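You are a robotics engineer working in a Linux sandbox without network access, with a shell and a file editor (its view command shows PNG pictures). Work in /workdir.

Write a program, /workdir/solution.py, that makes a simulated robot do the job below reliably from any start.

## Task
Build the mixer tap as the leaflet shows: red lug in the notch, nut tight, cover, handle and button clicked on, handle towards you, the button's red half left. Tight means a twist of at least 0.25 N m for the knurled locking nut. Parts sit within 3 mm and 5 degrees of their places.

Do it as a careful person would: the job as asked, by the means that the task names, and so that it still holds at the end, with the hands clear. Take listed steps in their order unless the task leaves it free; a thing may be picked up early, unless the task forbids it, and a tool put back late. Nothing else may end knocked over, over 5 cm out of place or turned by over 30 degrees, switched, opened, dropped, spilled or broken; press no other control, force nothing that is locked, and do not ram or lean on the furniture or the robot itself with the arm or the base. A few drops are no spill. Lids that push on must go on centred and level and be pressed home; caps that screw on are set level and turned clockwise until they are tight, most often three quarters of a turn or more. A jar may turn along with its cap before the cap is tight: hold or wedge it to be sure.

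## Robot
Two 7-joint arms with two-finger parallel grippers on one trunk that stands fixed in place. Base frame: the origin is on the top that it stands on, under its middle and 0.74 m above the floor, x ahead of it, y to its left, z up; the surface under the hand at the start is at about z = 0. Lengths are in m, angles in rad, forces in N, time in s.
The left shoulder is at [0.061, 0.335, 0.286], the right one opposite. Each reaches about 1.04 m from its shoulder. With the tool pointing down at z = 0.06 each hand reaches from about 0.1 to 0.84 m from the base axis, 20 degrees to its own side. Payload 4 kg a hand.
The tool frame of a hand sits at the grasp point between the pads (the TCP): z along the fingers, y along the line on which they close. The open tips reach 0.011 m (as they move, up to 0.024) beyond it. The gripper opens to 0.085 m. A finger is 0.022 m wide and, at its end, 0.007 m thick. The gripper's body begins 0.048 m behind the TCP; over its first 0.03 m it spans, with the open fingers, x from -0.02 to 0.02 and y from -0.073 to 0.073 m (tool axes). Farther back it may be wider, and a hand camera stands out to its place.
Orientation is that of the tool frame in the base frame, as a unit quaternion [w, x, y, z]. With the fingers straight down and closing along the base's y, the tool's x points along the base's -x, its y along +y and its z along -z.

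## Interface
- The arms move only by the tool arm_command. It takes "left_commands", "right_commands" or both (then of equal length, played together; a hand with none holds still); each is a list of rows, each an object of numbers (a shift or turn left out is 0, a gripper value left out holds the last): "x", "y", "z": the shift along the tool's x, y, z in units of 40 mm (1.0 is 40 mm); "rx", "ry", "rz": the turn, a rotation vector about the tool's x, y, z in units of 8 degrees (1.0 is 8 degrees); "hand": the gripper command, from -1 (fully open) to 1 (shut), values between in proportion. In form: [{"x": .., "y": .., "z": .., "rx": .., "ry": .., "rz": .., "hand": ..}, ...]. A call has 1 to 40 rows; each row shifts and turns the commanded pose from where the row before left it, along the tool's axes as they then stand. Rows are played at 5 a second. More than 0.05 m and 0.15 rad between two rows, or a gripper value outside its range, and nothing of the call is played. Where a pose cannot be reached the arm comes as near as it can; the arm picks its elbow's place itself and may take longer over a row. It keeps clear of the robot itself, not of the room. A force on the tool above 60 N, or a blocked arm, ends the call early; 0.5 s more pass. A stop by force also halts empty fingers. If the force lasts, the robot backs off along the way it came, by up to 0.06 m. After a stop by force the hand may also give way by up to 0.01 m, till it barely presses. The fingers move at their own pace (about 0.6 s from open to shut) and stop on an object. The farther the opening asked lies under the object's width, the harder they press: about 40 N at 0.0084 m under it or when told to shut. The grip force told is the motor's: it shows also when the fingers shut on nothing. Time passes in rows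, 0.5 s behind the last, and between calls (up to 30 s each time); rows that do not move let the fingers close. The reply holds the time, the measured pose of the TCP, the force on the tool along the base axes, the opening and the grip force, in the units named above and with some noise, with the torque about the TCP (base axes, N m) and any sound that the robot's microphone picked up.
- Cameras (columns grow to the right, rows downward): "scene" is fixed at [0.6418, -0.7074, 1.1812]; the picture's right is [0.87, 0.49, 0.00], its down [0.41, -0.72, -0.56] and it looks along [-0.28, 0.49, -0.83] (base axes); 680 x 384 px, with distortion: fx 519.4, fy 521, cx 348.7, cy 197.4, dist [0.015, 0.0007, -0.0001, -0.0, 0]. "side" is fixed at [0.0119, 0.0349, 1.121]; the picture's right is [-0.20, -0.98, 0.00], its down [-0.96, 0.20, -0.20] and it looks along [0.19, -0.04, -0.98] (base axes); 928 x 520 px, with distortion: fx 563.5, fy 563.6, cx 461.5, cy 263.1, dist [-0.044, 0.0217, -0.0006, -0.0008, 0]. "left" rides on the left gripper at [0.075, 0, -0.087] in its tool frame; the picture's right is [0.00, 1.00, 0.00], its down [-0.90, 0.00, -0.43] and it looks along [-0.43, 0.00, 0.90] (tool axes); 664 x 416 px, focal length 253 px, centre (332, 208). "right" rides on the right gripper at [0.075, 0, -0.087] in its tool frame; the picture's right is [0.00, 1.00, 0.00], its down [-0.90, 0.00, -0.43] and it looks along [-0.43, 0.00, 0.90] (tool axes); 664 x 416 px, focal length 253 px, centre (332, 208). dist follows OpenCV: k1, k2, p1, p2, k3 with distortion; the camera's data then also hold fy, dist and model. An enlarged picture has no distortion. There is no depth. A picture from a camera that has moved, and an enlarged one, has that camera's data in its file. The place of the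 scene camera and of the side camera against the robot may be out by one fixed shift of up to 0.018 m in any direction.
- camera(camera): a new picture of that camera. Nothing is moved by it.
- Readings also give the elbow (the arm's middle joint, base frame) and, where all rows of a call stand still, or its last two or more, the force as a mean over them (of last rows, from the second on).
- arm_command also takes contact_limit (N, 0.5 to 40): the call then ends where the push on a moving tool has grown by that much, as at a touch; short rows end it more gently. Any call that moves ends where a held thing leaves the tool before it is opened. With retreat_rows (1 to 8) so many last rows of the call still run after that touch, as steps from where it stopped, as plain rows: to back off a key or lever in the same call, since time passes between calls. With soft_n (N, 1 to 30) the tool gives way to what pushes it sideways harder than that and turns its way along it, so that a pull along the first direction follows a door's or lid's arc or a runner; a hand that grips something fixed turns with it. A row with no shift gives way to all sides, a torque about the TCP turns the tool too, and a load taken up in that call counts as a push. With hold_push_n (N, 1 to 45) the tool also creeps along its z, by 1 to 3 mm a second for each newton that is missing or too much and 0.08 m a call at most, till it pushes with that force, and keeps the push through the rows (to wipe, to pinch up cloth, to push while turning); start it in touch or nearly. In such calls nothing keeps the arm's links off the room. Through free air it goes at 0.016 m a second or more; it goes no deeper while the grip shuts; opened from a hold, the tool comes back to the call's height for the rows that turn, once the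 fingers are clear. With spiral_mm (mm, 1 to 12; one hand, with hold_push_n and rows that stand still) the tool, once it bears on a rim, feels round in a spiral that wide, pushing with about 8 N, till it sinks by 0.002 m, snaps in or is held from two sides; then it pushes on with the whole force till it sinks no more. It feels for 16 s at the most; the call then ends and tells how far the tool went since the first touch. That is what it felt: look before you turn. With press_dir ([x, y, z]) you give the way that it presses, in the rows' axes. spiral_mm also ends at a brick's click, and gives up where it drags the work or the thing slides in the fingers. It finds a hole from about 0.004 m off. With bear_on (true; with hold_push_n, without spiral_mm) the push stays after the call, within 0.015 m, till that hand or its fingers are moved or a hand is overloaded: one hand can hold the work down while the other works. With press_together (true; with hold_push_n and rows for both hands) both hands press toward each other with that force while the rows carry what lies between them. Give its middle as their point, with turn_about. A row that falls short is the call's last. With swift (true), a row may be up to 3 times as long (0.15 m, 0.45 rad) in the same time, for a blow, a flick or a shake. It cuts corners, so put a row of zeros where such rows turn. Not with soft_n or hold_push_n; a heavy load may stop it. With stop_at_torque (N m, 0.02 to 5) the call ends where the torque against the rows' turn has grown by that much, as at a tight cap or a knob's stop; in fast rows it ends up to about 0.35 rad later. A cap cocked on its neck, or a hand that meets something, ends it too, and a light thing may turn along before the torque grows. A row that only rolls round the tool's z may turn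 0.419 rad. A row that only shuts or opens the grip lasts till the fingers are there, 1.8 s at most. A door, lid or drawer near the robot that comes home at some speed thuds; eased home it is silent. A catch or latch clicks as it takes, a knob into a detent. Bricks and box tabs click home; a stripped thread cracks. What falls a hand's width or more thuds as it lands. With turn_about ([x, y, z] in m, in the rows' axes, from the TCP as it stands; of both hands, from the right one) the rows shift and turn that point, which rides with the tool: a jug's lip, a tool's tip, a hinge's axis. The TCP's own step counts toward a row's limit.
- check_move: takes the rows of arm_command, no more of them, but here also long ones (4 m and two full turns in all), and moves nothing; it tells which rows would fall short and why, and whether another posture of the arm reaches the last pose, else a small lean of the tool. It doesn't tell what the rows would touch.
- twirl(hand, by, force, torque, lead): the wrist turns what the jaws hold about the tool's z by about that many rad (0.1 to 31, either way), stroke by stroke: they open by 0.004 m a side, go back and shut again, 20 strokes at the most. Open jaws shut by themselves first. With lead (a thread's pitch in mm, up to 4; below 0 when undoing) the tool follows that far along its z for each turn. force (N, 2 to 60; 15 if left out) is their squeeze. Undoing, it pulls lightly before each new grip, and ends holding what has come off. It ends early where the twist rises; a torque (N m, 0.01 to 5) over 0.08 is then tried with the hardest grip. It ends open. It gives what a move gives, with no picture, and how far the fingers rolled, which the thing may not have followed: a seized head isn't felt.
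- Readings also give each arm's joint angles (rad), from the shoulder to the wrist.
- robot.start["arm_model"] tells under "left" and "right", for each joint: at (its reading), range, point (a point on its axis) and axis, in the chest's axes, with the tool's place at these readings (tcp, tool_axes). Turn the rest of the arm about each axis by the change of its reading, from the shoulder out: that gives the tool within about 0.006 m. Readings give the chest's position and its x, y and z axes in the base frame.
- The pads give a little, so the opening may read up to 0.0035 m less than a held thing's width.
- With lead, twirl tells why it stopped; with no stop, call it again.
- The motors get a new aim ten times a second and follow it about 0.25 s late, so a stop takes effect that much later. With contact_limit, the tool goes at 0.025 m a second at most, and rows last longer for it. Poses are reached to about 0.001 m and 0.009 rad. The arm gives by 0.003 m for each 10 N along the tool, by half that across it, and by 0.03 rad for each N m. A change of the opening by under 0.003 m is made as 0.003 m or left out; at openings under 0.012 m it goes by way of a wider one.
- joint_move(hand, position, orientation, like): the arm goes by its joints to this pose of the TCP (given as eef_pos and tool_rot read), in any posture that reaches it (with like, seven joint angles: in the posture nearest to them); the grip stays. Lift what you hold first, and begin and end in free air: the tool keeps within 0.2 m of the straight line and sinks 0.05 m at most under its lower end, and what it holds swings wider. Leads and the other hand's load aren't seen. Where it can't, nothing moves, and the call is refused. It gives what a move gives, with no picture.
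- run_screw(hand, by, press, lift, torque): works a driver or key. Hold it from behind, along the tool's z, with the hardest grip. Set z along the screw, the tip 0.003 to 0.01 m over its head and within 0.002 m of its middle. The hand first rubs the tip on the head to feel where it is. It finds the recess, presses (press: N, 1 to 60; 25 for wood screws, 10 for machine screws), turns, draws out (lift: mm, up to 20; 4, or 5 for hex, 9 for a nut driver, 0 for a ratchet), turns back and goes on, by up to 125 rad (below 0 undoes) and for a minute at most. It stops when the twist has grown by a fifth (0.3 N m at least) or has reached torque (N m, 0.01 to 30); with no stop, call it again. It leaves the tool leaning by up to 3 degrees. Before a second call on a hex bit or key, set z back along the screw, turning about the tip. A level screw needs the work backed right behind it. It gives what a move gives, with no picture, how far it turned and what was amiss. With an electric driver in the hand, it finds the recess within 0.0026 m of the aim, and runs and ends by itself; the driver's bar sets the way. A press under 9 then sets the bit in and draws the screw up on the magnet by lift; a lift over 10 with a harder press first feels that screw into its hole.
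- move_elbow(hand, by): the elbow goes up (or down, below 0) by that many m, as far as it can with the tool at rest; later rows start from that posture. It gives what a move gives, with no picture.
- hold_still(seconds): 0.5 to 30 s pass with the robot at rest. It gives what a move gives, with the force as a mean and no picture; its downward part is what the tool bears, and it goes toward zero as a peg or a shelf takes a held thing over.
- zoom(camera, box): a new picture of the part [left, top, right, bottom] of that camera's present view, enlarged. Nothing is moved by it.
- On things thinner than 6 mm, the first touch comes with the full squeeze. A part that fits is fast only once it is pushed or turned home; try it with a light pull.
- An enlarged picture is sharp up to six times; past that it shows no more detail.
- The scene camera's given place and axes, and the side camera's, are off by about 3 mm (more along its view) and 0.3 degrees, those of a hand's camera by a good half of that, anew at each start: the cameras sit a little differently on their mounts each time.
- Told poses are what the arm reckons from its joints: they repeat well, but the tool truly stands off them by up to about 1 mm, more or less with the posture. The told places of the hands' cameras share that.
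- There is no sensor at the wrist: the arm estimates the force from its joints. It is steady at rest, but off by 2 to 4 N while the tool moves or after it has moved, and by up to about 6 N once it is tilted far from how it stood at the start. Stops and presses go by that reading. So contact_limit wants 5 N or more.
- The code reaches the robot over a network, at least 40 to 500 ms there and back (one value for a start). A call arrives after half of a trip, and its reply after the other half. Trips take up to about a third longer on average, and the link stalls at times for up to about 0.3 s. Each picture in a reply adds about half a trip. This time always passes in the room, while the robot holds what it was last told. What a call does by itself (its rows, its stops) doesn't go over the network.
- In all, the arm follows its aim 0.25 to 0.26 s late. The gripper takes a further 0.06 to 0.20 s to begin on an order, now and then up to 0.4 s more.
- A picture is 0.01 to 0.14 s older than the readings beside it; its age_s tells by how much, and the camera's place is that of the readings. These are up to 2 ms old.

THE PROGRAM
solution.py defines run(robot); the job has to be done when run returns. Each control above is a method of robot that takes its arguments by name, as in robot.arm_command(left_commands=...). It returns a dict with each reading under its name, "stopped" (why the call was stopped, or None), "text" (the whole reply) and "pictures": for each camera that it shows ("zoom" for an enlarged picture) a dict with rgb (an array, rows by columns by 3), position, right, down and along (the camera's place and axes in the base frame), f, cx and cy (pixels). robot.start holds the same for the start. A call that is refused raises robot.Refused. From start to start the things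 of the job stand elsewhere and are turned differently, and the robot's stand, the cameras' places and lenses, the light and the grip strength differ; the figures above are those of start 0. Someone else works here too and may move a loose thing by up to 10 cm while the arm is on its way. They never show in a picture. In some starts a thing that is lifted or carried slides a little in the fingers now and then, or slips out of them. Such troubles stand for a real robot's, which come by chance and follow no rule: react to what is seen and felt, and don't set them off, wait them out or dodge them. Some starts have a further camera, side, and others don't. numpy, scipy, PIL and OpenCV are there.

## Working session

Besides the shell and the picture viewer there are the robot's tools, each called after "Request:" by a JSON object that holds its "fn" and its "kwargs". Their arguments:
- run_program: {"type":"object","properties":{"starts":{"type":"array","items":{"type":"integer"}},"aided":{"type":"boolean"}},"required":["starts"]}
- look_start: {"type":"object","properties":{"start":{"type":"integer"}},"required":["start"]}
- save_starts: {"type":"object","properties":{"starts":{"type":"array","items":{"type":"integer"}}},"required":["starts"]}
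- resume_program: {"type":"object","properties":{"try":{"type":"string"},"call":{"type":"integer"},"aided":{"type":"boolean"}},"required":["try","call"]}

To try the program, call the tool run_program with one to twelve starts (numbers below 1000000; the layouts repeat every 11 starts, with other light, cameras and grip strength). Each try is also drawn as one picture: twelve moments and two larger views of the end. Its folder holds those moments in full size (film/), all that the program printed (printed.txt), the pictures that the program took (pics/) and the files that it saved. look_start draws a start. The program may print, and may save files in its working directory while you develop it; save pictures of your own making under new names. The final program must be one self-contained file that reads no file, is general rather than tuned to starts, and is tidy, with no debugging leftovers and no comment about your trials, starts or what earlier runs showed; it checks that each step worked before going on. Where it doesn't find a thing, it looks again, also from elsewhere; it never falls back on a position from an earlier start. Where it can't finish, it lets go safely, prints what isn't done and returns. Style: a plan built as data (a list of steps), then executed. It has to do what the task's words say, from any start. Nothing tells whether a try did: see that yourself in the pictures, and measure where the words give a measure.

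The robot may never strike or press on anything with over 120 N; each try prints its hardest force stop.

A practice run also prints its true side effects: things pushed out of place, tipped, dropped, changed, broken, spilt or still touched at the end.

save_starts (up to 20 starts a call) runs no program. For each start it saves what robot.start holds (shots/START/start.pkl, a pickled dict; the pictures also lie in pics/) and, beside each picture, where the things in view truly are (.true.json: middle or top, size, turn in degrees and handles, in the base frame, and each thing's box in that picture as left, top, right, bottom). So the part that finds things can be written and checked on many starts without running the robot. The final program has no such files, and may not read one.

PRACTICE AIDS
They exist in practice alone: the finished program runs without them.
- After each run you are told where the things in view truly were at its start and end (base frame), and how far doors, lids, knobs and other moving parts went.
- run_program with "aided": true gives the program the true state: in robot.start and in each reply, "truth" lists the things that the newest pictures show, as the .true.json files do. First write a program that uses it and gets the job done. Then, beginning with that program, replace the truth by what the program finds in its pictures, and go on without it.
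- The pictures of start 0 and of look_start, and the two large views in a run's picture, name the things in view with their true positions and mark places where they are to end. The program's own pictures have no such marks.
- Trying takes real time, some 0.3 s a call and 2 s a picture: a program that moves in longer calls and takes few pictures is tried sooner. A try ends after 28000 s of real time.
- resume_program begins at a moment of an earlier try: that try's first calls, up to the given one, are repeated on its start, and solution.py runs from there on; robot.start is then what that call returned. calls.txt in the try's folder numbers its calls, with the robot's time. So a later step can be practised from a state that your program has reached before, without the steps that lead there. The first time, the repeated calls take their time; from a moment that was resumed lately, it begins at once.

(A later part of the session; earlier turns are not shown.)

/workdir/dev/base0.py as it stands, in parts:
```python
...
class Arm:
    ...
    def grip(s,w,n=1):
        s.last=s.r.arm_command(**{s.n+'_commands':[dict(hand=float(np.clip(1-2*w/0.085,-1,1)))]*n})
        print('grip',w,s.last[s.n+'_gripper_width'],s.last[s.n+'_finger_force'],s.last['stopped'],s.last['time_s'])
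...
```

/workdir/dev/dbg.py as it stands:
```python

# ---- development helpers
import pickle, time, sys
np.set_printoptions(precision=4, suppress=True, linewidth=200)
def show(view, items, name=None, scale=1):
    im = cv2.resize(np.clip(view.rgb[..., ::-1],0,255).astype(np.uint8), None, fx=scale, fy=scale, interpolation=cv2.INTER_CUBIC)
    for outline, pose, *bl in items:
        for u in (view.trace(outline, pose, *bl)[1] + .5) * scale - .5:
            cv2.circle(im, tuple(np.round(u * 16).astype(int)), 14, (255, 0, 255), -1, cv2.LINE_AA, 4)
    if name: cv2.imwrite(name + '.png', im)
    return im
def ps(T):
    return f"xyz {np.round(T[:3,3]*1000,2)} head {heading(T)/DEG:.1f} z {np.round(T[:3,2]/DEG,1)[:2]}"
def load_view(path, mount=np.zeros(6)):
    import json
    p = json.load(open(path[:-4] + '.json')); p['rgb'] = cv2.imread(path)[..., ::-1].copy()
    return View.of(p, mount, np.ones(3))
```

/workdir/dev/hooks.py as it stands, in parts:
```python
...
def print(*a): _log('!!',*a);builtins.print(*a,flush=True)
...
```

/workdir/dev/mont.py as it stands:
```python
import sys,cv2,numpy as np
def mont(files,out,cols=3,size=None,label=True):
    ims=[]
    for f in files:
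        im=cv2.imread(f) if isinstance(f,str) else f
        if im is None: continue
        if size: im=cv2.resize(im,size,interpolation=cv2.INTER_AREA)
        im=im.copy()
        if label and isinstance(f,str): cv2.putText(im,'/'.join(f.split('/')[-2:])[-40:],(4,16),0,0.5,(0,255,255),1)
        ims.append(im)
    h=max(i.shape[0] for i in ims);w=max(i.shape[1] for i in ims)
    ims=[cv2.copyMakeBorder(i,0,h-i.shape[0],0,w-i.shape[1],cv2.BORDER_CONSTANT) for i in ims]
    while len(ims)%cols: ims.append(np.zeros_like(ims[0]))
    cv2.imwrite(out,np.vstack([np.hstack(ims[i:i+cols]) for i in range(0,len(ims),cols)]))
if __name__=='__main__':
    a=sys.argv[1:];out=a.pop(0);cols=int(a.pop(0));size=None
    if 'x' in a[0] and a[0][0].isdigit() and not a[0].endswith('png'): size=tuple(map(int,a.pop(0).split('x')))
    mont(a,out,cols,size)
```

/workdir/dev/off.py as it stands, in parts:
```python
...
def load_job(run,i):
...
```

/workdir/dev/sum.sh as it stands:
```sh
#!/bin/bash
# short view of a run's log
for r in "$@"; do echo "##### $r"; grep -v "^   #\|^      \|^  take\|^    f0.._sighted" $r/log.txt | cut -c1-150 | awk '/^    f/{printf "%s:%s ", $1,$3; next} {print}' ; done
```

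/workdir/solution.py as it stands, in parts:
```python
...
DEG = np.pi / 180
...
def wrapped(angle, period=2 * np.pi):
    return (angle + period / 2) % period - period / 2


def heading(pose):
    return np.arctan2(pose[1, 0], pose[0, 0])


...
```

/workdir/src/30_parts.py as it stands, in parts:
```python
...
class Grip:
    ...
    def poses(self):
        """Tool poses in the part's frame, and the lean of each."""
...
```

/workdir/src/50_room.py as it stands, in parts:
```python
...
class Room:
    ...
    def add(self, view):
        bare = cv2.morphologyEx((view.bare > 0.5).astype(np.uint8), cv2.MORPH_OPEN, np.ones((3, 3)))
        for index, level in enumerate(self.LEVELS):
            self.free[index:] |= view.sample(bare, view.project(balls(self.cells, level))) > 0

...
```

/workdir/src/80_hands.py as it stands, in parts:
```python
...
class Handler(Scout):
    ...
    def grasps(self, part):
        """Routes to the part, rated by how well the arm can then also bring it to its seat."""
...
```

```bash
cd /workdir; for s in 20 22 26 27 28 29 30 31; do echo "== $s"; ls runs/031_start$s | wc -l; ls runs/031_start$s/pics | wc -l; tail -3 runs/031_start$s/log.txt | cut -c1-220; ls -la --time-style=full-iso runs/031_start$s/log.txt; done; dev/sum.sh runs/031_start21
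```

```text
== 20
5
50
  take left cost 0.10 yaw 0 lean 0 swivel 0.00
   #23 t47 l joint0  p[269.6 260.1 360.5] F[0.3 0.2 1.3] w85.1 head pan, tilt: [-0.15, 1.141]
  take left cost 0.50 yaw 180 lean 0 swivel 0.45
-rw-r--r-- 1 agent agent 576 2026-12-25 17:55:18.287281954 +0000 runs/031_start20/log.txt
== 22
5
50
  take left cost 0.09 yaw 0 lean 0 swivel 0.00
   #23 t45 l joint0  p[270.1 259.7 360. ] F[-0.4  0.1 -0.5] w85.1 
  take left cost 0.39 yaw 180 lean 0 swivel 0.45
-rw-r--r-- 1 agent agent 462 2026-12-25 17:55:19.479281900 +0000 runs/031_start22/log.txt
== 26
5
50
  take left cost 0.20 yaw 0 lean 0 swivel 0.00
   #23 t42 l joint0  p[270.1 259.6 360.3] F[ 1.3 -0.3  0. ] w85.3 
  take left cost 0.39 yaw 180 lean 0 swivel 0.45
-rw-r--r-- 1 agent agent 453 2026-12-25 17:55:20.311281863 +0000 runs/031_start26/log.txt
== 27
5
36
   #11 t19 r joint0  p[ 341.8 -433.   369.4] F[-1.5  0.7 -0.1] w85.2 
   #13 t24 l joint0  p[ 249.8 -139.9  360.2] F[ 2.3 -0.2 -0.8] w85.2 
  take left cost 0.09 yaw 0 lean 0 swivel 0.00
-rw-r--r-- 1 agent agent 346 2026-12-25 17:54:57.127282904 +0000 runs/031_start27/log.txt
== 28
5
36
   #11 t15 r joint0  p[ 342.  -432.7  370.4] F[-0.6  0.1 -0.1] w85.2 
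   #13 t21 l joint0  p[ 250.  -140.   359.5] F[ 0.   0.  -0.5] w85.2 
  take left cost 0.10 yaw 0 lean 0 swivel 0.00
-rw-r--r-- 1 agent agent 343 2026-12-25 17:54:55.295282986 +0000 runs/031_start28/log.txt
== 29
5
36
   #12 t17 r joint0  p[ 276.3 -408.6  369.9] F[-1.5  2.  -0.3] w85.1 
   #14 t22 l joint0  p[ 209.6 -100.2  360.4] F[ 0.3 -0.2  0.4] w85.1 
  take left cost 1.30 yaw 0 lean 0 swivel 0.00
-rw-r--r-- 1 agent agent 411 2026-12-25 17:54:55.055282997 +0000 runs/031_start29/log.txt
== 30
5
50
  take right cost 0.19 yaw 0 lean 0 swivel -0.00
   #22 t31 l joint0  p[269.9 260.3 360.2] F[ 1.  -1.   1.6] w85.3 
  take left cost 0.20 yaw 180 lean 0 swivel 0.45
-rw-r--r-- 1 agent agent 394 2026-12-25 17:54:53.911283048 +0000 runs/031_start30/log.txt
== 31
5
40
  take right cost 0.19 yaw 0 lean 0 swivel -0.00
   #22 t35 l joint0  p[270.4 260.4 360.6] F[-0.8 -0.9  1. ] w85.3 
  take left cost 0.28 yaw 180 lean 0 swivel 0.45
-rw-r--r-- 1 agent agent 394 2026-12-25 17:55:29.059281470 +0000 runs/031_start31/log.txt
##### runs/031_start21
=== 0 parts found (call 0, t 0, real 3)
  search: xyz [255.46 199.53  -0.  ] head -179.8 z [0. 0.] 
=== 1 tap body measured (call 61, t 113, real 830)
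  calib left [ 1.6 -1.7  4.6  1.   0.9  0.2] xyz [255.82 200.13   0.66] head -179.8 z [0. 0.]
  calib right [ 0.7 -1.4 -0.7 -0.2  0.2 -0. ] xyz [254.48 199.98  -0.03] head -179.8 z [0. 0.]
=== 2 gasket on the body (call 89, t 176, real 850)
f011_lying_gasket:0.00 f012_lying_gasket:0.74 f013_still_gasket:0.63 f014_gripped_gasket:0.22 !! gasket on the body: the gasket isn't clear to see in the fingers
f015_gripped_gasket:0.26 !! gasket on the body: the gasket isn't clear to see in the fingers
f016_lying_gasket:0.84 f017_lying_gasket:0.00 f018_still_gasket:0.74 f019_gripped_gasket:0.60   lower to 115.5 -> 118.1
f020_seated_gasket:0.81   inspect gasket -0.6 mm -0.0 deg
=== 3 plinth ring on the gasket (call 149, t 298, real 905)
f021_lying_plinth:0.85 f022_still_plinth:0.88 f023_gripped_plinth:0.84   lower to 109.0 -> 109.6
  lower to 69.7 -> 70.7
f024_seated_plinth:0.89   inspect plinth ring 0.2 mm -0.0 deg
=== 4 lower slide ring on (call 173, t 342, real 923)
f025_lying_slide:0.00 f026_lying_slide:0.64 f027_lying_slide:0.00 f028_lying_slide:0.68 f029_lying_slide:0.00 f030_lying_slide:0.64 f031_lying_slide:0.00 f032_lying_slide:0.67 !! lower slide ring on: the slide ring isn't where it was seen
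f033_lying_slide:0.00 f034_lying_slide:0.66 f035_still_slide:0.70 f036_gripped_slide:0.84   lower to 109.0 -> 109.3
  lower to 72.4 -> 72.4
f037_seated_slide:0.78   inspect slide ring 0.1 mm 0.0 deg
=== 5 room made for the spout (call 228, t 443, real 967)
f038_lying_nut:0.70 f039_still_nut:0.70 === 6 spout on (call 249, t 486, real 986)
f040_lying_spout:0.78 f041_lying_spout:0.69 f042_still_spout:0.83 f043_gripped_spout:0.68   lower to 109.0 -> 107.7
  lower to 49.5 -> 51.3
f044_seated_spout:0.70   inspect spout 1.2 mm 0.2 deg
=== 7 upper slide ring on (call 274, t 537, real 1010)
f045_lying_slide:0.00 f046_lying_slide:0.76 f047_still_slide:0.78 f048_gripped_slide:0.84   lower to 109.0 -> 108.4
f049_seated_slide:0.81   inspect slide ring 1.1 mm 0.0 deg
=== 8 cartridge in, its red lug in the notch (call 298, t 581, real 1029)
f050_lying_cartridge:0.43 f051_still_cartridge:0.81 f052_gripped_cartridge:0.76 f053_gripped_cartridge:0.77   lower to 106.0 -> 105.8
  lower to 77.0 -> 79.8
f054_seated_cartridge:0.77   inspect cartridge 0.0 mm -0.1 deg
=== 9 nut tight (call 326, t 631, real 1051)
f055_lying_nut:0.42 f056_still_nut:0.72 f057_gripped_nut:0.62   lower to 110.0 -> 114.0
f058_seated_nut:0.69   inspect nut 5.9 mm -0.0 deg
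f059_seated_nut:0.65   inspect nut -0.0 mm 0.0 deg
=== 10 spout towards the robot (call 361, t 816, real 1122)
f060_swivelled_spout:0.83   inspect spout 0.0 mm -1.0 deg
=== 11 dome cover clicked on (call 363, t 819, real 1124)
f061_lying_dome:0.90 f062_still_dome:0.84 f063_gripped_dome:0.78   lower to 106.0 -> 109.3
f064_seated_dome:0.83   inspect dome cover 1.3 mm -0.0 deg
f065_seated_dome:0.74   inspect dome cover -0.0 mm 0.0 deg
=== 12 handle clicked on, towards the robot (call 398, t 883, real 1151)
f066_lying_handle:0.80 f067_still_handle:0.60 f068_gripped_handle:0.68   lower to 133.5 -> 136.6
f069_seated_handle:0.79   inspect handle 1.5 mm -0.0 deg
f070_seated_handle:0.78   inspect handle 0.4 mm -0.0 deg
=== 13 button clicked on, red half left (call 433, t 948, real 1178)
f071_lying_button:0.96 f072_still_button:0.91 f073_gripped_button:0.66   lower to 155.3 -> 157.8
f074_seated_button:0.81   inspect button 1.4 mm -0.3 deg
f075_seated_button:0.81   inspect button -0.0 mm 0.5 deg
=== 14 hands clear (call 469, t 1009, real 1206)
!! The tap is built.
```

```bash
cd /workdir; sed -n '/=== 0/,/=== 5/p' runs/031_start21/log.txt | cut -c1-200 | grep -v "f0.._sighted" | head -170
```

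```text
=== 0 parts found (call 0, t 0, real 3)
   #2 t3 r joint0  p[ 290.  -140.6  360. ] F[0.5 3.  1.1] w85.2 
  take right cost 0.65 yaw 180 lean 0 swivel -0.00
   #11 t19 r joint0  p[ 219.6 -388.4  369.7] F[2. 1. 1.] w85.2 
   #13 t24 l joint0  p[ 249.6 -139.7  360.3] F[ 0.2  0.3 -0.6] w85.2 
  take left cost 0.32 yaw 0 lean 0 swivel 0.00
   #23 t42 l joint0  p[269.8 260.2 360.2] F[-0.1  0.4 -1.1] w85.2 
  take left cost 0.39 yaw 180 lean 0 swivel 0.45
   #33 t68 l joint0  p[269.5 260.  359.9] F[-0.9 -0.6  0.3] w85.2 
  take left cost 0.18 yaw 0 lean 0 swivel 0.00
   #43 t89 l joint0  p[199.5 449.9 359.6] F[ 0.   0.8 -0.2] w85.2 
  take left cost 0.06 yaw 0 lean 0 swivel 0.00
   #53 t113 l joint0  p[120.2 170.1 359.6] F[-0.3  0.8 -0.6] w85.2 
  take left cost 0.12 yaw 0 lean 0 swivel 0.00
  search: xyz [255.46 199.53  -0.  ] head -179.8 z [0. 0.] 
      gasket 14 xyz [253.71 568.28  14.09] head 120.5 z [ 0. -0.]
      plinth ring 0 xyz [406.94 287.43  -0.  ] head -0.0 z [ 0. -0.]
      slide ring 14 xyz [344.77 419.84  14.06] head 121.0 z [ 0. -0.]
      spout 0.5 xyz [160.14 232.24   0.66] head -64.1 z [ 0.4 -1.3]
      slide ring 14 xyz [300.34 491.4   14.11] head -57.8 z [-0. -0.]
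      cartridge 0 xyz [ 73.86 454.87   0.03] head -156.3 z [-0.  0.]
      nut 0 xyz [ 48.33 223.39  -0.01] head -0.0 z [0. 0.]
      dome cover 0 xyz [290.66   4.96   0.09] head -0.0 z [-0.  0.]
      handle 0 xyz [365.04 146.81   0.07] head 39.2 z [-0.  0.]
      button 0 xyz [422.04  68.53  -0.01] head 30.0 z [-0.  0.]
=== 1 tap body measured (call 61, t 113, real 830)
   #63 t131 l joint0  p[255.2 200.1 289.5] F[-0.5 -0.2  0.9] w85.2 
  take left cost 0.81 yaw 125 lean 0 swivel 0.00
   #65 t133 l arm_c1  p[255.  199.8 289.6] F[-0.5 -0.2  0.9] w85.2 
   #67 t136 l arm_c4  p[255.3 199.5 150.8] F[0.1 1.2 0.4] w85.2 
   #69 t139 l arm_c7  p[255.6 199.4 200. ] F[ 0.1  1.5 -0.1] w85.2 
   #71 t143 l arm_c7  p[255.1 199.9 149.5] F[-0.8  1.8 -0.7] w85.2 
   #73 t146 l arm_c3  p[255.4 199.6 250.6] F[0.4 1.5 0.1] w85.2 
  calib left [ 1.6 -1.7  4.6  1.   0.9  0.2] xyz [255.82 200.13   0.66] head -179.8 z [0. 0.]
   #75 t148 l arm_c2  p[255.4 199.7 289.9] F[-0.8  0.1 -0.2] w85.2 
   #76 t153 l joint0  p[341.8 433.4 369.5] F[-1.2  0.6 -0.3] w85.2 
   #78 t160 r joint0  p[255.4 199.3 289.9] F[ 0.3 -1.2  1.7] w85.2 
  take right cost 0.21 yaw -145 lean 0 swivel -0.00
   #80 t162 r arm_c1  p[255.5 199.6 290.2] F[ 0.7 -1.1  2.2] w85.2 
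   #82 t165 r arm_c4  p[255.2 199.2 149.9] F[-0.3  1.   1.7] w85.2 
   #84 t169 r arm_c7  p[255.1 199.9 199.3] F[1.4 2.8 1.9] w85.2 
   #86 t173 r arm_c7  p[255.4 199.7 150.1] F[ 0.2 -0.9  1.3] w85.2 
   #88 t176 r arm_c3  p[255.  199.3 250.4] F[ 0.6 -2.1  1.7] w85.2 
  calib right [ 0.7 -1.4 -0.7 -0.2  0.2 -0. ] xyz [254.48 199.98  -0.03] head -179.8 z [0. 0.]
=== 2 gasket on the body (call 89, t 176, real 850)
   #91 t181 l joint0  p[272.9 585.2 289.4] F[-0.4  1.2 -0.1] w85.2 
  take left cost 1.21 yaw 106 lean 8 swivel 0.00
   #93 t184 l arm_c1 [0.6] p[273.1 584.9 289.7] F[-0.4  1.2 -0.1] w16.8 
   #94 t186 l arm_c6  p[272.3 584.8 108.9] F[-0.2  0.5 -0.8] w16.8 
    f011_lying_gasket q 0.00 xyz [254.62 553.35   0.07] head 120.5 z [-0. -0.] | d [  0.9 -14.9  -0. ] 0.0deg
    f012_lying_gasket q 0.74 xyz [255.2  562.09  14.35] head 118.6 z [0. 0.] | d [ 1.5 -6.2  0.3] 2.0deg
   #96 t189 l arm_c4  p[277.2 569.4  47.8] F[0.4 0.4 1.2] w16.8 
    f013_still_gasket q 0.63 d [-0.   0.1 -0.1]
   #98 t193 l arm_c6 {'contact_limit': 6} p[278.  568.5  39.2] F[0.1 0.2 0.6] w16.8 stopped in row 6 (left hand): TOUCH
   #99 t194 l arm_c1 [1.0] p[277.8 568.7  40.2] F[ 0.5 -0.5  3.6] w8.0 
   #100 t196 l arm_c5  p[277.7 568.9  74.7] F[ 0.3  0.8 -0.2] w6.0 
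   #101 t199 l arm_c9  p[275.9 568.5 289.5] F[-0.1  1.2 -1.4] w6.0 
   #102 t201 r arm_c2  p[254.4 199.2 289.8] F[ 0.   1.4 -0.3] w85.2 
   #103 t204 r joint0  p[209.6 -70.6 370.4] F[0.3 0.4 1.2] w85.2 
   #105 t210 l joint0  p[256.4 176.7 289.8] F[ 0.6  0.7 -0.2] w6.0 
  take left cost 0.68 yaw 0 lean 8 swivel 0.00
   #107 t213 l arm_c6  p[256.2 176.4 160.7] F[ 0.5  0.5 -0.9] w6.0 
    f014_gripped_gasket q 0.22 xyz [264.71 202.97 137.18] head 15.0 z [-0.3  0.1] | d [9.6 3.1 2.4] 0.3deg
!! gasket on the body: the gasket isn't clear to see in the fingers
   #109 t216 l arm_c6  p[256.6 176.8 290.2] F[-0.4  0.2 -0.6] w6.0 
   #111 t219 l joint0  p[256.9 176.7 289.7] F[-0.6  0.2 -0.3] w6.0 
  take left cost 0.62 yaw 0 lean 8 swivel 0.00
   #113 t222 l arm_c6  p[256.4 176.6 160.9] F[-0.2  0.8  0.2] w6.0 
    f015_gripped_gasket q 0.26 xyz [264.8  203.05 134.98] head 15.1 z [-5.5 -0. ] | d [ 9.5  2.9 -0.1] 5.4deg
!! gasket on the body: the gasket isn't clear to see in the fingers
   #115 t226 l arm_c6  p[256.4 177.1 290.2] F[ 0.1  0.7 -1.3] w6.0 
   #116 t229 r joint0  p[ 219.9 -272.1  370.2] F[1.3 1.4 2.8] w85.2 
   #118 t235 l joint0  p[182.7 -25.9 289.8] F[-0.3  1.2  0.1] w6.0 
  take left cost 1.21 yaw 45 lean 8 swivel 0.00
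   #120 t239 l arm_c10  p[181.9 -25.8  45.4] F[0.9 1.2 0.1] w6.0 
   #121 t242 l arm_c13 {'contact_limit': 6} p[183.3 -26.4  30.4] F[ 1.  -0.1  0.3] w6.0 stopped in row 10 (left hand): TOUCH
   #122 t244 l arm_c1 [0.6] p[182.9 -26.3  30.3] F[-0.1 -0.2 -0.8] w16.8 
   #123 t245 l arm_c2  p[186.5 -22.   70.1] F[ 0.3  1.  -0.1] w16.8 
   #124 t249 l arm_c9  p[187.3 -20.5 290.1] F[-0.6  0.7 -0.2] w16.8 
   #125 t253 l joint0  p[219.7 272.4 369.7] F[-0.3 -0.7 -0.6] w16.8 
   #127 t258 r joint0  p[176.5  10.3 289.5] F[ 0.  -0.6  2.1] w85.2 
  take right cost 0.31 yaw 150 lean 0 swivel -0.00
   #129 t260 r arm_c1 [0.6] p[176.8  10.1 289.8] F[-0.1 -0.7  2.2] w16.8 
   #130 t262 r arm_c6  p[176.1   9.9  94.5] F[0.2 0.1 2.4] w16.8 
    f016_lying_gasket q 0.84 xyz [171.42  -3.18  -0.32] head 60.0 z [-0.  0.] | d [ 6.1  6.7 -0.3] 0.0deg
    f017_lying_gasket q 0.00 xyz [168.74  -0.35  13.99] head -69.1 z [-0.  0.] | d [ 3.5  9.5 -0. ] 129.1deg
   #132 t265 r arm_c4  p[182.5  16.4  31.7] F[ 3.4 -0.7  1.9] w16.8 
    f018_still_gasket q 0.74 d [ 0.2 -0.3 -0.3]
   #134 t269 r arm_c6 {'contact_limit': 6} p[182.5  16.7  24.3] F[0.7 0.1 3.2] w16.8 stopped in row 6 (right hand): TOUCH
   #135 t270 r arm_c1 [1.0] p[182.5  16.8  24.4] F[0.6 0.9 2.5] w9.2 
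   #136 t272 r arm_c5  p[183.   16.7  59.2] F[ 0.5  0.3 -0.1] w9.2 
   #137 t276 r arm_c10  p[182.2  17.  290.5] F[1.9 0.6 0.1] w9.2 
   #138 t279 l joint0  p[341.5 433.1 369.7] F[-1.2  0.8 -1. ] w16.8 
   #140 t284 r joint0  p[277.3 200.1 289.7] F[-1.4  0.2  1.9] w9.2 
  take right cost 0.20 yaw 90 lean 0 swivel -0.00
   #142 t287 r arm_c6  p[276.7 200.6 159.4] F[-0.6 -0.7  0.8] w9.2 
    f019_gripped_gasket q 0.60 xyz [252.92 200.84 135.25] head 0.4 z [0.1 0. ] | d [-1.   0.8  0.6] 0.2deg
   #144 t290 r arm_c1  p[278.5 199.9 147.6] F[ 0.9 -0.8  2.4] w9.2 
   #145 t292 r arm_c8 {'contact_limit': 6} p[278.4 199.3 142.2] F[-1.8 -1.1  5.3] w9.2 
  lower to 115.5 -> 118.1
   #146 t294 r arm_c1 [0.6] p[280.  199.6 141.9] F[-0.6 -0.2  7.3] w16.8 
   #147 t296 r arm_c2  p[278.4 199.6 169.2] F[-1.7  0.1 -0.1] w16.8 
   #148 t298 r arm_c1 [-1.0] p[278.6 199.5 168.4] F[-1.7  0.1 -0.1] w84.8 
    f020_seated_gasket q 0.81 xyz [254.76 199.99  29.35] head -179.9 z [ 0.1 -0.1] | d [ 0.3  0.  -0.6] 0.2deg
  inspect gasket -0.6 mm -0.0 deg
=== 3 plinth ring on the gasket (call 149, t 298, real 905)
   #150 t302 r arm_c5  p[278.8 199.1 289.9] F[ 0.9 -0.2  0.4] w84.8 
   #152 t307 r joint0  p[374.7 230.6 289.7] F[-2.6  0.   2.2] w84.8 
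  take right cost 1.10 yaw 150 lean 0 swivel -0.00
   #154 t309 r arm_c1 [-0.74] p[374.6 230.5 289.7] F[-2.6  0.   2.2] w74.0 
   #155 t312 r arm_c6  p[407.6 287.2  90.9] F[-1.7 -0.4  0.9] w74.0 
    f021_lying_plinth q 0.85 xyz [406.2  288.33  -0.28] head -0.0 z [ 0. -0.] | d [-0.7  0.9 -0.3] 0.0deg
   #157 t314 r arm_c3  p[405.9 288.5  36.4] F[ 1.3 -0.3  1.7] w74.0 
    f022_still_plinth q 0.88 d [-0.1 -0.2  0.2]
   #159 t317 r arm_c4 {'contact_limit': 6} p[406.1 288.1  20.3] F[-0.3  0.1  2. ] w74.0 
   #160 t319 r arm_c1 [-0.08] p[406.  288.3  20.7] F[0.  1.2 2. ] w58.0 
   #161 t321 r arm_c5  p[406.  288.   55.2] F[-1.2  0.3 -0.9] w58.0 
   #162 t324 r arm_c10  p[374.  230.6 290.5] F[-1.3  0.4 -1. ] w58.0 
   #164 t327 r joint0  p[253.8 199.8 290.5] F[0.6 2.5 0.6] w58.0 
  take right cost 0.17 yaw -180 lean 0 swivel -0.00
   #166 t330 r arm_c6  p[254.1 199.7 155.4] F[-1.6 -0.7  3.2] w58.0 
    f023_gripped_plinth q 0.84 xyz [254.64 200.15 135.12] head 30.0 z [ 0.1 -0.2] | d [0.3 0.3 0.7] 0.4deg
   #168 t333 r arm_c1  p[254.2 199.7 143.7] F[-1.4 -0.9  1.5] w58.0 
   #169 t336 r arm_c8 {'contact_limit': 7} p[253.9 200.  129.9] F[-0.9 -0.5  1.7] w58.0 
  lower to 109.0 -> 109.6
   #170 t339 r arm_c10 {'contact_limit': 12} p[254.  199.8  91. ] F[-0.7  1.   1.6] w58.0 
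  lower to 69.7 -> 70.7
   #171 t340 r arm_c1 [-0.74] p[253.9 199.7  90.9] F[ 1.8 -0.1  0.6] w74.0 
   #172 t342 r arm_c4  p[253.7 199.8 169.5] F[-0.1 -0.7  1.1] w74.0 
    f024_seated_plinth q 0.89 xyz [254.01 199.97  34.16] head -179.9 z [ 0.2 -0. ] | d [-0.5 -0.   0.2] 0.3deg
  inspect plinth ring 0.2 mm -0.0 deg
=== 4 lower slide ring on (call 173, t 342, real 923)
   #174 t346 r arm_c5  p[254.8 200.  290.8] F[-0.3 -0.1 -0.7] w74.0 
   #175 t349 r joint0  p[209.8 -70.8 370.6] F[1.6 2.5 1.6] w74.0 
   #177 t358 l joint0  p[357.7 398.4 290.6] F[ 0.3  1.  -1. ] w16.8 
  take left cost 1.56 yaw -59 lean 16 swivel 0.00
   #179 t361 l arm_c1 [-0.6] p[357.7 398.4 290.6] F[ 0.2  1.  -0.9] w68.4 
   #180 t363 l arm_c6  p[356.7 398.3  98.1] F[ 0.4 -0.1 -0.6] w68.4 
    f025_lying_slide q 0.00 xyz [334.27 434.54   0.19] head 121.0 z [ 0. -0.] | d [-10.5  14.7   0.1] 0.0deg
    f026_lying_slide q 0.64 xyz [340.52 425.4   14.55] head 136.6 z [ 0. -0.] | d [-4.3  5.6  0.5] 15.6deg
   #182 t367 l arm_c8  p[357.4 398.4 290. ] F[-0.3 -0.8 -0.7] w68.4 
   #184 t370 l joint0  p[358.8 408.5 289.8] F[-1.  -0.8 -2.1] w68.4 
  take left cost 1.43 yaw -43 lean 16 swivel 0.00
   #186 t372 l arm_c1 [-0.6] p[358.8 408.3 289.9] F[-1.  -0.8 -2.1] w68.4 
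   #187 t374 l arm_c6  p[358.8 408.3  98.6] F[-0.1  0.7 -0.2] w68.4 
    f027_lying_slide q 0.00 xyz [331.33 432.74   0.36] head 136.6 z [ 0. -0.] | d [-9.2  7.3 -0.2] 0.0deg
    f028_lying_slide q 0.68 xyz [340.69 425.43  14.83] head 111.3 z [ 0. -0.] | d [0.2 0.  0.3] 25.4deg
   #189 t378 l arm_c8  p[358.3 407.8 290.4] F[ 0.9 -0.2 -1. ] w68.4 
   #191 t380 l joint0  p[355.4 405.  289.8] F[1.  0.1 0.9] w68.4 
  take left cost 1.36 yaw -54 lean 16 swivel 0.00
   #193 t382 l arm_c1 [-0.6] p[355.5 405.2 289.8] F[1.  0.2 1. ] w68.4 
   #194 t385 l arm_c6  p[356.  405.3  98.6] F[-0.4  0.   0.4] w68.4 
    f029_lying_slide q 0.00 xyz [332.95 433.93   0.7 ] head 111.3 z [ 0. -0.] | d [-7.7  8.5 -0.1] 0.0deg
    f030_lying_slide q 0.64 xyz [340.7  425.37  14.89] head -44.4 z [-0.  0.] | d [ 0.  -0.1  0.1] 155.7deg
   #196 t389 l arm_c8  p[354.5 404.9 290.2] F[-0.4  1.  -0.8] w68.4 
   #198 t391 l joint0  p[358.3 408.4 289.8] F[-0.7  0.9 -0.4] w68.4 
  take left cost 1.44 yaw -44 lean 16 swivel 0.00
   #200 t395 l arm_c1 [-0.6] p[358.3 407.9 290.1] F[-0.8  0.9 -0.4] w68.4 
   #201 t397 l arm_c6  p[358.9 408.   98.9] F[-0.7  0.   0. ] w68.4 
    f031_lying_slide q 0.00 xyz [331.67 432.74   0.63] head 135.6 z [-0.  0.] | d [-9.   7.4 -0.3] 0.0deg
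    f032_lying_slide q 0.67 xyz [340.81 425.28  14.97] head -68.9 z [ 0. -0.] | d [ 0.1 -0.1  0.1] 155.5deg
!! lower slide ring on: the slide ring isn't where it was seen
   #203 t402 l arm_c8  p[358.  408.  289.8] F[ 0.1 -0.4 -0.4] w68.4 
   #205 t404 l joint0  p[355.3 405.1 289.9] F[-0.8  1.1 -0.7] w68.4 
  take left cost 1.36 yaw -54 lean 16 swivel 0.00
   #207 t406 l arm_c1 [-0.6] p[355.5 405.1 290.1] F[-0.5  1.1 -0.7] w68.4 
   #208 t408 l arm_c6  p[355.3 404.6  99.2] F[-1.  -0.4 -0.2] w68.4 
    f033_lying_slide q 0.00 xyz [332.9  433.61   0.83] head 111.1 z [ 0. -0.] | d [-7.9  8.3 -0.1] 0.0deg
    f034_lying_slide q 0.66 xyz [340.66 425.2   14.74] head 109.9 z [ 0. -0.] | d [-0.1 -0.1 -0.2] 1.2deg
   #210 t411 l arm_c3  p[345.3 416.8  45.1] F[-0.4 -0.5 -1.9] w68.4 
```

```bash
cd /workdir; r=runs/031_start21; python3 dev/mont.py my/m.png 3 $r/f012*.jpg $r/f013*.jpg $r/f014*.jpg $r/f026*.jpg $r/f028*.jpg $r/f035*.jpg; cat dev/lib.py dev/off.py | head -80
```

```text
import os
_src=''.join(open('/workdir/'+f).read() for f in os.environ.get('SRC','src/10_head.py src/15_colour.py src/20_vision.py src/30_parts.py src/40_arm.py src/50_room.py dev/dbg.py').split())
exec(compile(_src,'lib','exec'))
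import glob
def survey(n):
    f=sorted(glob.glob(f'/workdir/runs/*_start{n}/survey.pkl'))[-1]
    d=pickle.load(open(f,'rb'));out=[]
    for i in range(4):
        name,pics=d[i]
        g=colour_gain(pics[0]['rgb'],np.ones(3))
        out.append([View.of(p,np.zeros(6),g) for p in pics])
    return d['truth'],out
NAMES={'base gasket':'gasket','plinth ring':'plinth ring','slide ring':'slide ring','swivel spout':'spout','valve cartridge':'cartridge','knurled locking nut':'nut','dome cover':'dome cover','tap handle':'handle','hot and cold button':'button'}
def true_poses(tr):
    out=[]
    for t in (tr.values() if isinstance(tr,dict) else tr):
        if t['name'] not in NAMES: continue
        k=[k for k in KINDS if k.name==NAMES[t['name']]][0];c=np.array(t['centre'],float);y=t['yaw']*DEG
        if k is SPOUT:
            R=spin(2,y-90*DEG)@spin(1,(12.3 if t['tilt']>6 else t['tilt'])*DEG);P=frame(c-R@[0.077,0,0.037],R)
        elif k is HANDLE:
            R=spin(2,y-90*DEG);P=frame(c-R@[0.0345,0,0.017],R)
        else:
            h=y-90*DEG if k is CARTRIDGE else y+np.pi
            P=frame([c[0],c[1],t['foot_top_z'][0]],spin(2,h))
        if not any(k2 is k and apart(P,P2)[0]<0.02 for k2,P2 in out): out.append((k,P))
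    return out
def fitfile(pattern):
    f=sorted(glob.glob(pattern))[0];d=pickle.load(open(f,'rb'))
    d['view']=View(d['rgb'].astype(np.float32),d['pose'],d['f'],d['centre']);d['name']=f;return d
import os,glob,gzip
os.environ['SRC']=' '.join(sorted(f[9:] for f in glob.glob('/workdir/src/[1-9]*.py')))+' dev/dbg.py'
exec(open('/workdir/dev/lib.py').read())
class Fake:
    Refused=Exception
def load_job(run,i):
    st=pickle.load(gzip.open(f'/workdir/runs/{run}/state{i}.pkl','rb'))
    r=Fake();r.start=pickle.load(open('/workdir/shots/0/start.pkl','rb'));r.start.update(st['start'])
    job=Job(r,[s.seat for s in PLAN if s.seat]);job.tap=st['tap']
    for p,(k,*x) in zip(job.parts.values(),st['parts']): p.kind=KINDS[k];p.pose,p.last_place,p.mounted,p.clicked=x[:4]
    for a,x in zip(job.arms,st['arms']): a.mount,a.tap,a.gain=x
    job.room.free,job.room.known=st['room'];job.room.leave_out(job.pillars())
    return job
```

View /workdir/my/m.png

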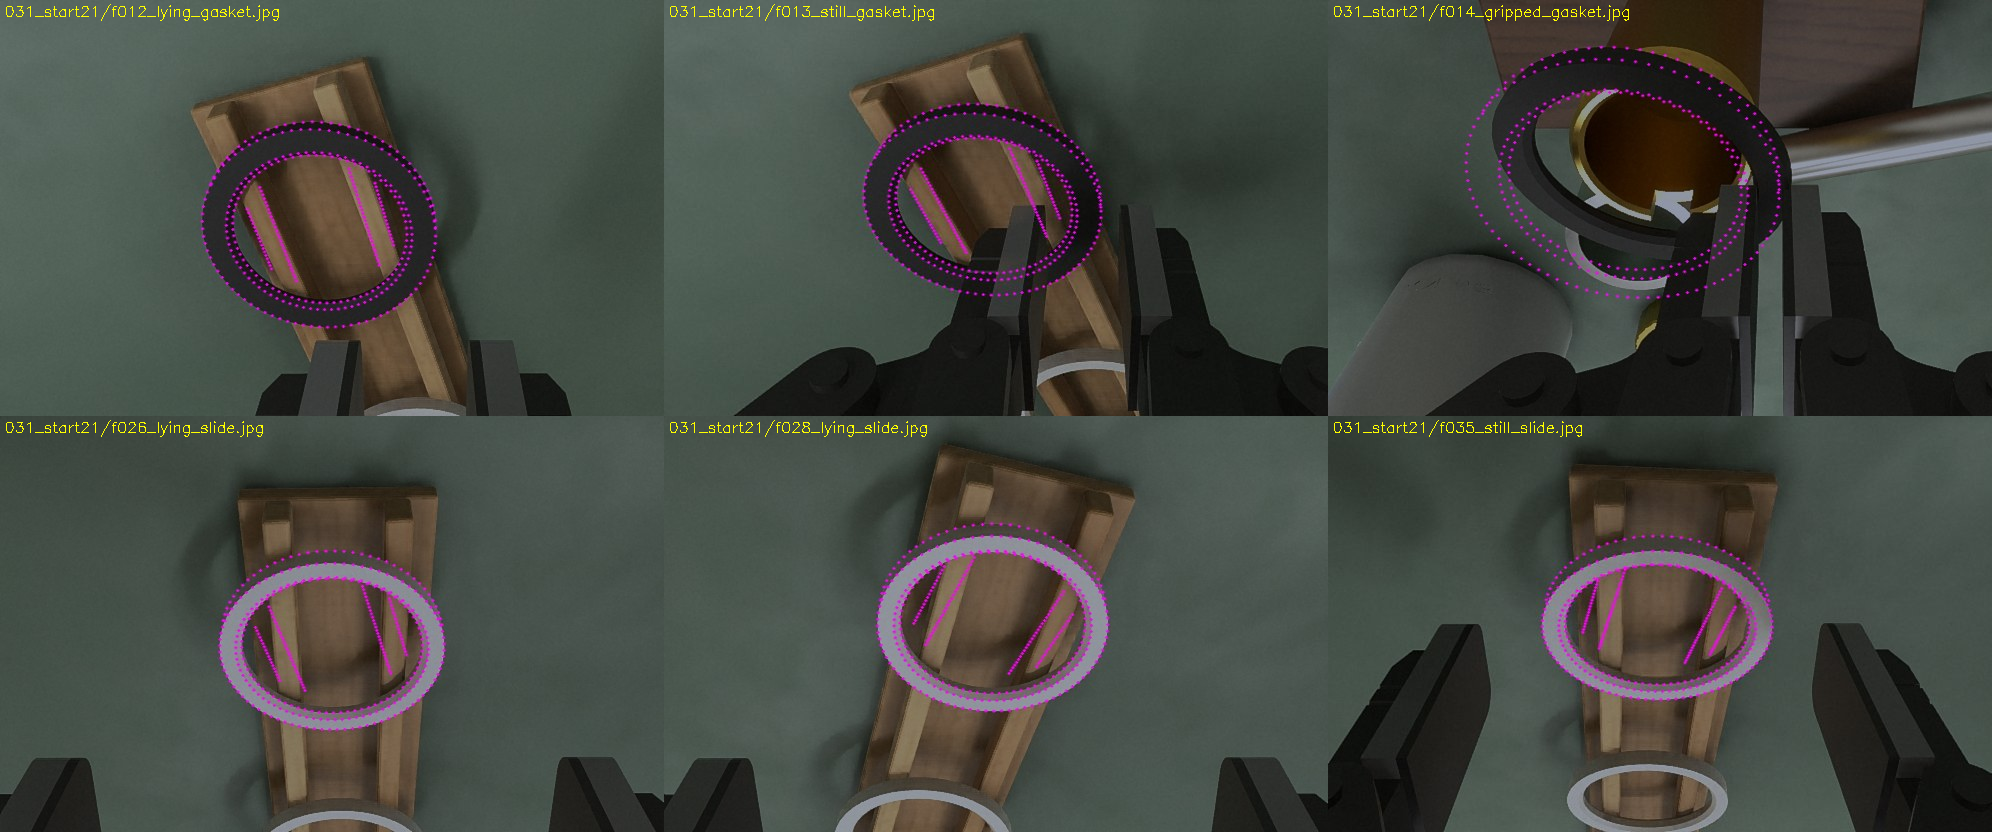

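```bash
cd /workdir; ls runs/031_start21 | grep -v "^f[0-9]"; ls runs/031_start21/film; cat dev/t13.py | head -30; ls dev
```

```text
calls.txt
film
film.png
log.txt
pics
printed.txt
solution.py
state0.pkl
state1.pkl
state10.pkl
state11.pkl
state12.pkl
state13.pkl
state14.pkl
state2.pkl
state3.pkl
state4.pkl
state5.pkl
state6.pkl
state7.pkl
state8.pkl
state9.pkl
00_0s.png
01_47s.png
02_85s.png
03_128s.png
04_182s.png
05_229s.png
06_324s.png
07_402s.png
08_550s.png
09_815s.png
10_903s.png
11_1012s.png
import sys,glob,pickle,time
sys.path.insert(0,'/workdir/dev')
from lib import *
from mont import mont
ims=[]
for f in sorted(sum([glob.glob(g) for g in sys.argv[1:]],[])):
    d=fitfile(f);k=KINDS[d['kind']];t=time.time()
    P,q=gripped(d['view'],k,d['guess'],d['tool']);H=np.linalg.solve(d['tool'],P);H0=np.linalg.solve(d['tool'],d['fit'])
    print(f[-42:-4],f"q {q:.2f} (was {d['q']:.2f}) d {np.round((P[:3,3]-d['guess'][:3,3])*1000,1)} {apart(P,d['guess'])[1]/DEG:.1f} | vs old {apart(P,d['fit'])[0]*1000:.1f} {apart(P,d['fit'])[1]/DEG:.1f} | in hand {np.round(H[:3,3]*1000,1)} {np.round(H[:2,2]/DEG,1)} {time.time()-t:.1f}s")
    ims.append(show(d['view'],[(k.grip.outline or k.outline,P)]))
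mont(ims[:12],'/workdir/my/m.png',3)
base0.py
dbg.py
e2.py
e3.py
ed.py
explore1.py
geo.py
hooks.py
lib.py
mont.py
o1.py
o2.py
off.py
prof.py
sum.sh
t1.py
t10.py
t11.py
t12.py
t13.py
t14.py
t15.py
t16.py
t2.py
t3.py
t4.py
t5.py
t6.py
t7.py
t8.py
t9.py
x1.py
x2.py
x3.py
x4.py
x5.py
xlib.py
y1.py
y2.py
y3.py
```

Request:
{"fn": "look_start", "kwargs": {"start": 21}}

```text
time_s: 0.0
left_eef_pos: [0.4597, 0.6134, 0.2953]
left_tool_rot: [0.0, 0.0, 1.0, 0.0]
left_force: [0.0, 0.0, 0.0]
left_wrist_torque: [0.0, 0.0, 0.0]
left_gripper_width: 0.0852
left_finger_force: 0.1
left_joint angles: [-0.342, 0.461, 0.449, 1.332, -0.195, 1.393, -2.356]
left_elbow: [0.2361, 0.3991, 0.6622]
right_eef_pos: [0.3742, 0.0379, 0.3407]
right_tool_rot: [0.0, 0.0, 1.0, 0.0]
right_force: [0.0, 0.0, 0.0]
right_wrist_torque: [0.0, 0.0, 0.0]
right_gripper_width: 0.0852
right_finger_force: 0.1
right_joint angles: [0.855, 0.417, -0.01, 1.22, 0.003, 1.506, 2.278]
right_elbow: [0.176, -0.2048, 0.6712]
chest position: [-0.0, 0.0001, 0.2859]
chest axes: [[1.0, 0.0, 0.0], [0.0, 1.0, 0.0], [0.0, 0.0, 1.0]]
pictures: runs/032_start21/pics/000_scene.png, runs/032_start21/pics/000_right.png, runs/032_start21/pics/000_left.png, runs/032_start21/pics/000_side.png
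```

View /workdir/runs/032_start21/pics/000_side.png

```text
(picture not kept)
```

```bash
cd /workdir; cat > dev/g1.py <<'E'
exec(open('/workdir/dev/off.py').read())
for run in sys.argv[1:]:
    job=load_job(run,2);p=list(job.parts.values())[0]
    grips,leans=p.kind.grip.poses()
    rs=sorted(job.grasps(p),key=lambda r:r.cost)
    print(run,ps(p.pose))
    seen=set()
    for r in rs:
        l=round(leans[r.choice]/DEG)
        if (r.arm.name,l) in seen: continue
        seen.add((r.arm.name,l));print('  ',r.arm.name,l,f"{r.cost:.2f} yaw {heading(r.poses[2])/DEG:.0f} rel {wrapped(heading(r.poses[2])-heading(p.pose))/DEG:.0f}")
        if len(seen)>3: break
E
python3 dev/g1.py $(cd runs; ls -d 027_* 031_start2[1345])
```

```text
027_start0 xyz [295.27 270.3   13.87] head -102.8 z [-0.  0.]
   right -8 0.71 yaw -148 rel -45
   right 8 0.73 yaw 107 rel -150
   right 0 0.83 yaw 47 rel 150
   left 0 1.22 yaw 92 rel -165
027_start10 xyz [255.56 560.82  13.89] head -59.0 z [-0.  0.]
   left -16 1.28 yaw 106 rel 165
   left -8 1.29 yaw 106 rel 165
   left 0 1.41 yaw 121 rel -180
   left 8 1.50 yaw -179 rel -120
027_start2 xyz [235.97 339.86  13.85] head -94.1 z [-0.  0.]
   right 0 0.86 yaw 101 rel -165
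   right 8 1.36 yaw 86 rel -180
   right -8 1.58 yaw -79 rel 15
   left -16 2.32 yaw 56 rel 150
027_start5 xyz [223.93 327.03  13.87] head -89.8 z [0. 0.]
   right 0 0.83 yaw 120 rel -150
   right 8 0.94 yaw 75 rel 165
   right -8 1.06 yaw -60 rel 30
   left -24 2.62 yaw 60 rel 150
027_start6 xyz [169.49 172.37  13.84] head -109.7 z [-0.  0.]
   right 0 0.25 yaw -125 rel -15
   right 8 0.65 yaw -140 rel -30
   right -8 0.73 yaw 100 rel -150
   left -24 2.71 yaw 25 rel 135
027_start7 xyz [405.94 308.32  13.94] head -119.4 z [0. 0.]
   left 0 0.84 yaw 76 rel -165
   left -8 0.98 yaw 76 rel -165
   left 8 1.04 yaw 61 rel 180
   right -8 1.26 yaw -149 rel -30
027_start8 xyz [215.69 232.93  13.88] head 88.9 z [-0.  0.]
   right 0 0.43 yaw 119 rel 30
   right 8 0.79 yaw 119 rel 30
   left 24 2.87 yaw -166 rel 105
   left -24 2.89 yaw 44 rel -45
027_start9 xyz [170.8  272.86  13.88] head -78.2 z [-0.  0.]
   right 0 0.57 yaw 72 rel 150
   right 8 0.84 yaw 87 rel 165
   right -8 1.03 yaw -48 rel 30
   right 16 1.54 yaw 132 rel -150
031_start21 xyz [253.71 568.28  14.09] head 120.5 z [ 0. -0.]
   left -8 1.27 yaw 121 rel -0
   left 0 1.32 yaw 136 rel 15
   left 8 1.45 yaw 151 rel 30
031_start23 xyz [164.56 331.13  13.96] head -86.1 z [0. 0.]
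   right 8 1.69 yaw 94 rel 180
   right 0 2.35 yaw 94 rel -180
   right 16 2.71 yaw 124 rel -150
   right -8 2.71 yaw 64 rel 150
031_start24 xyz [239.72 342.15  13.89] head -94.2 z [-0.  0.]
   right 0 0.86 yaw 86 rel -180
   right 8 1.28 yaw 101 rel -165
   right -8 1.54 yaw -64 rel 30
   left -16 2.22 yaw 56 rel 150
031_start25 xyz [136.92 229.47  13.94] head -72.8 z [-0. -0.]
   right 0 1.06 yaw 77 rel 150
   right -8 1.11 yaw -43 rel 30
   right 8 1.33 yaw 92 rel 165
   right -16 1.93 yaw -118 rel -45
```

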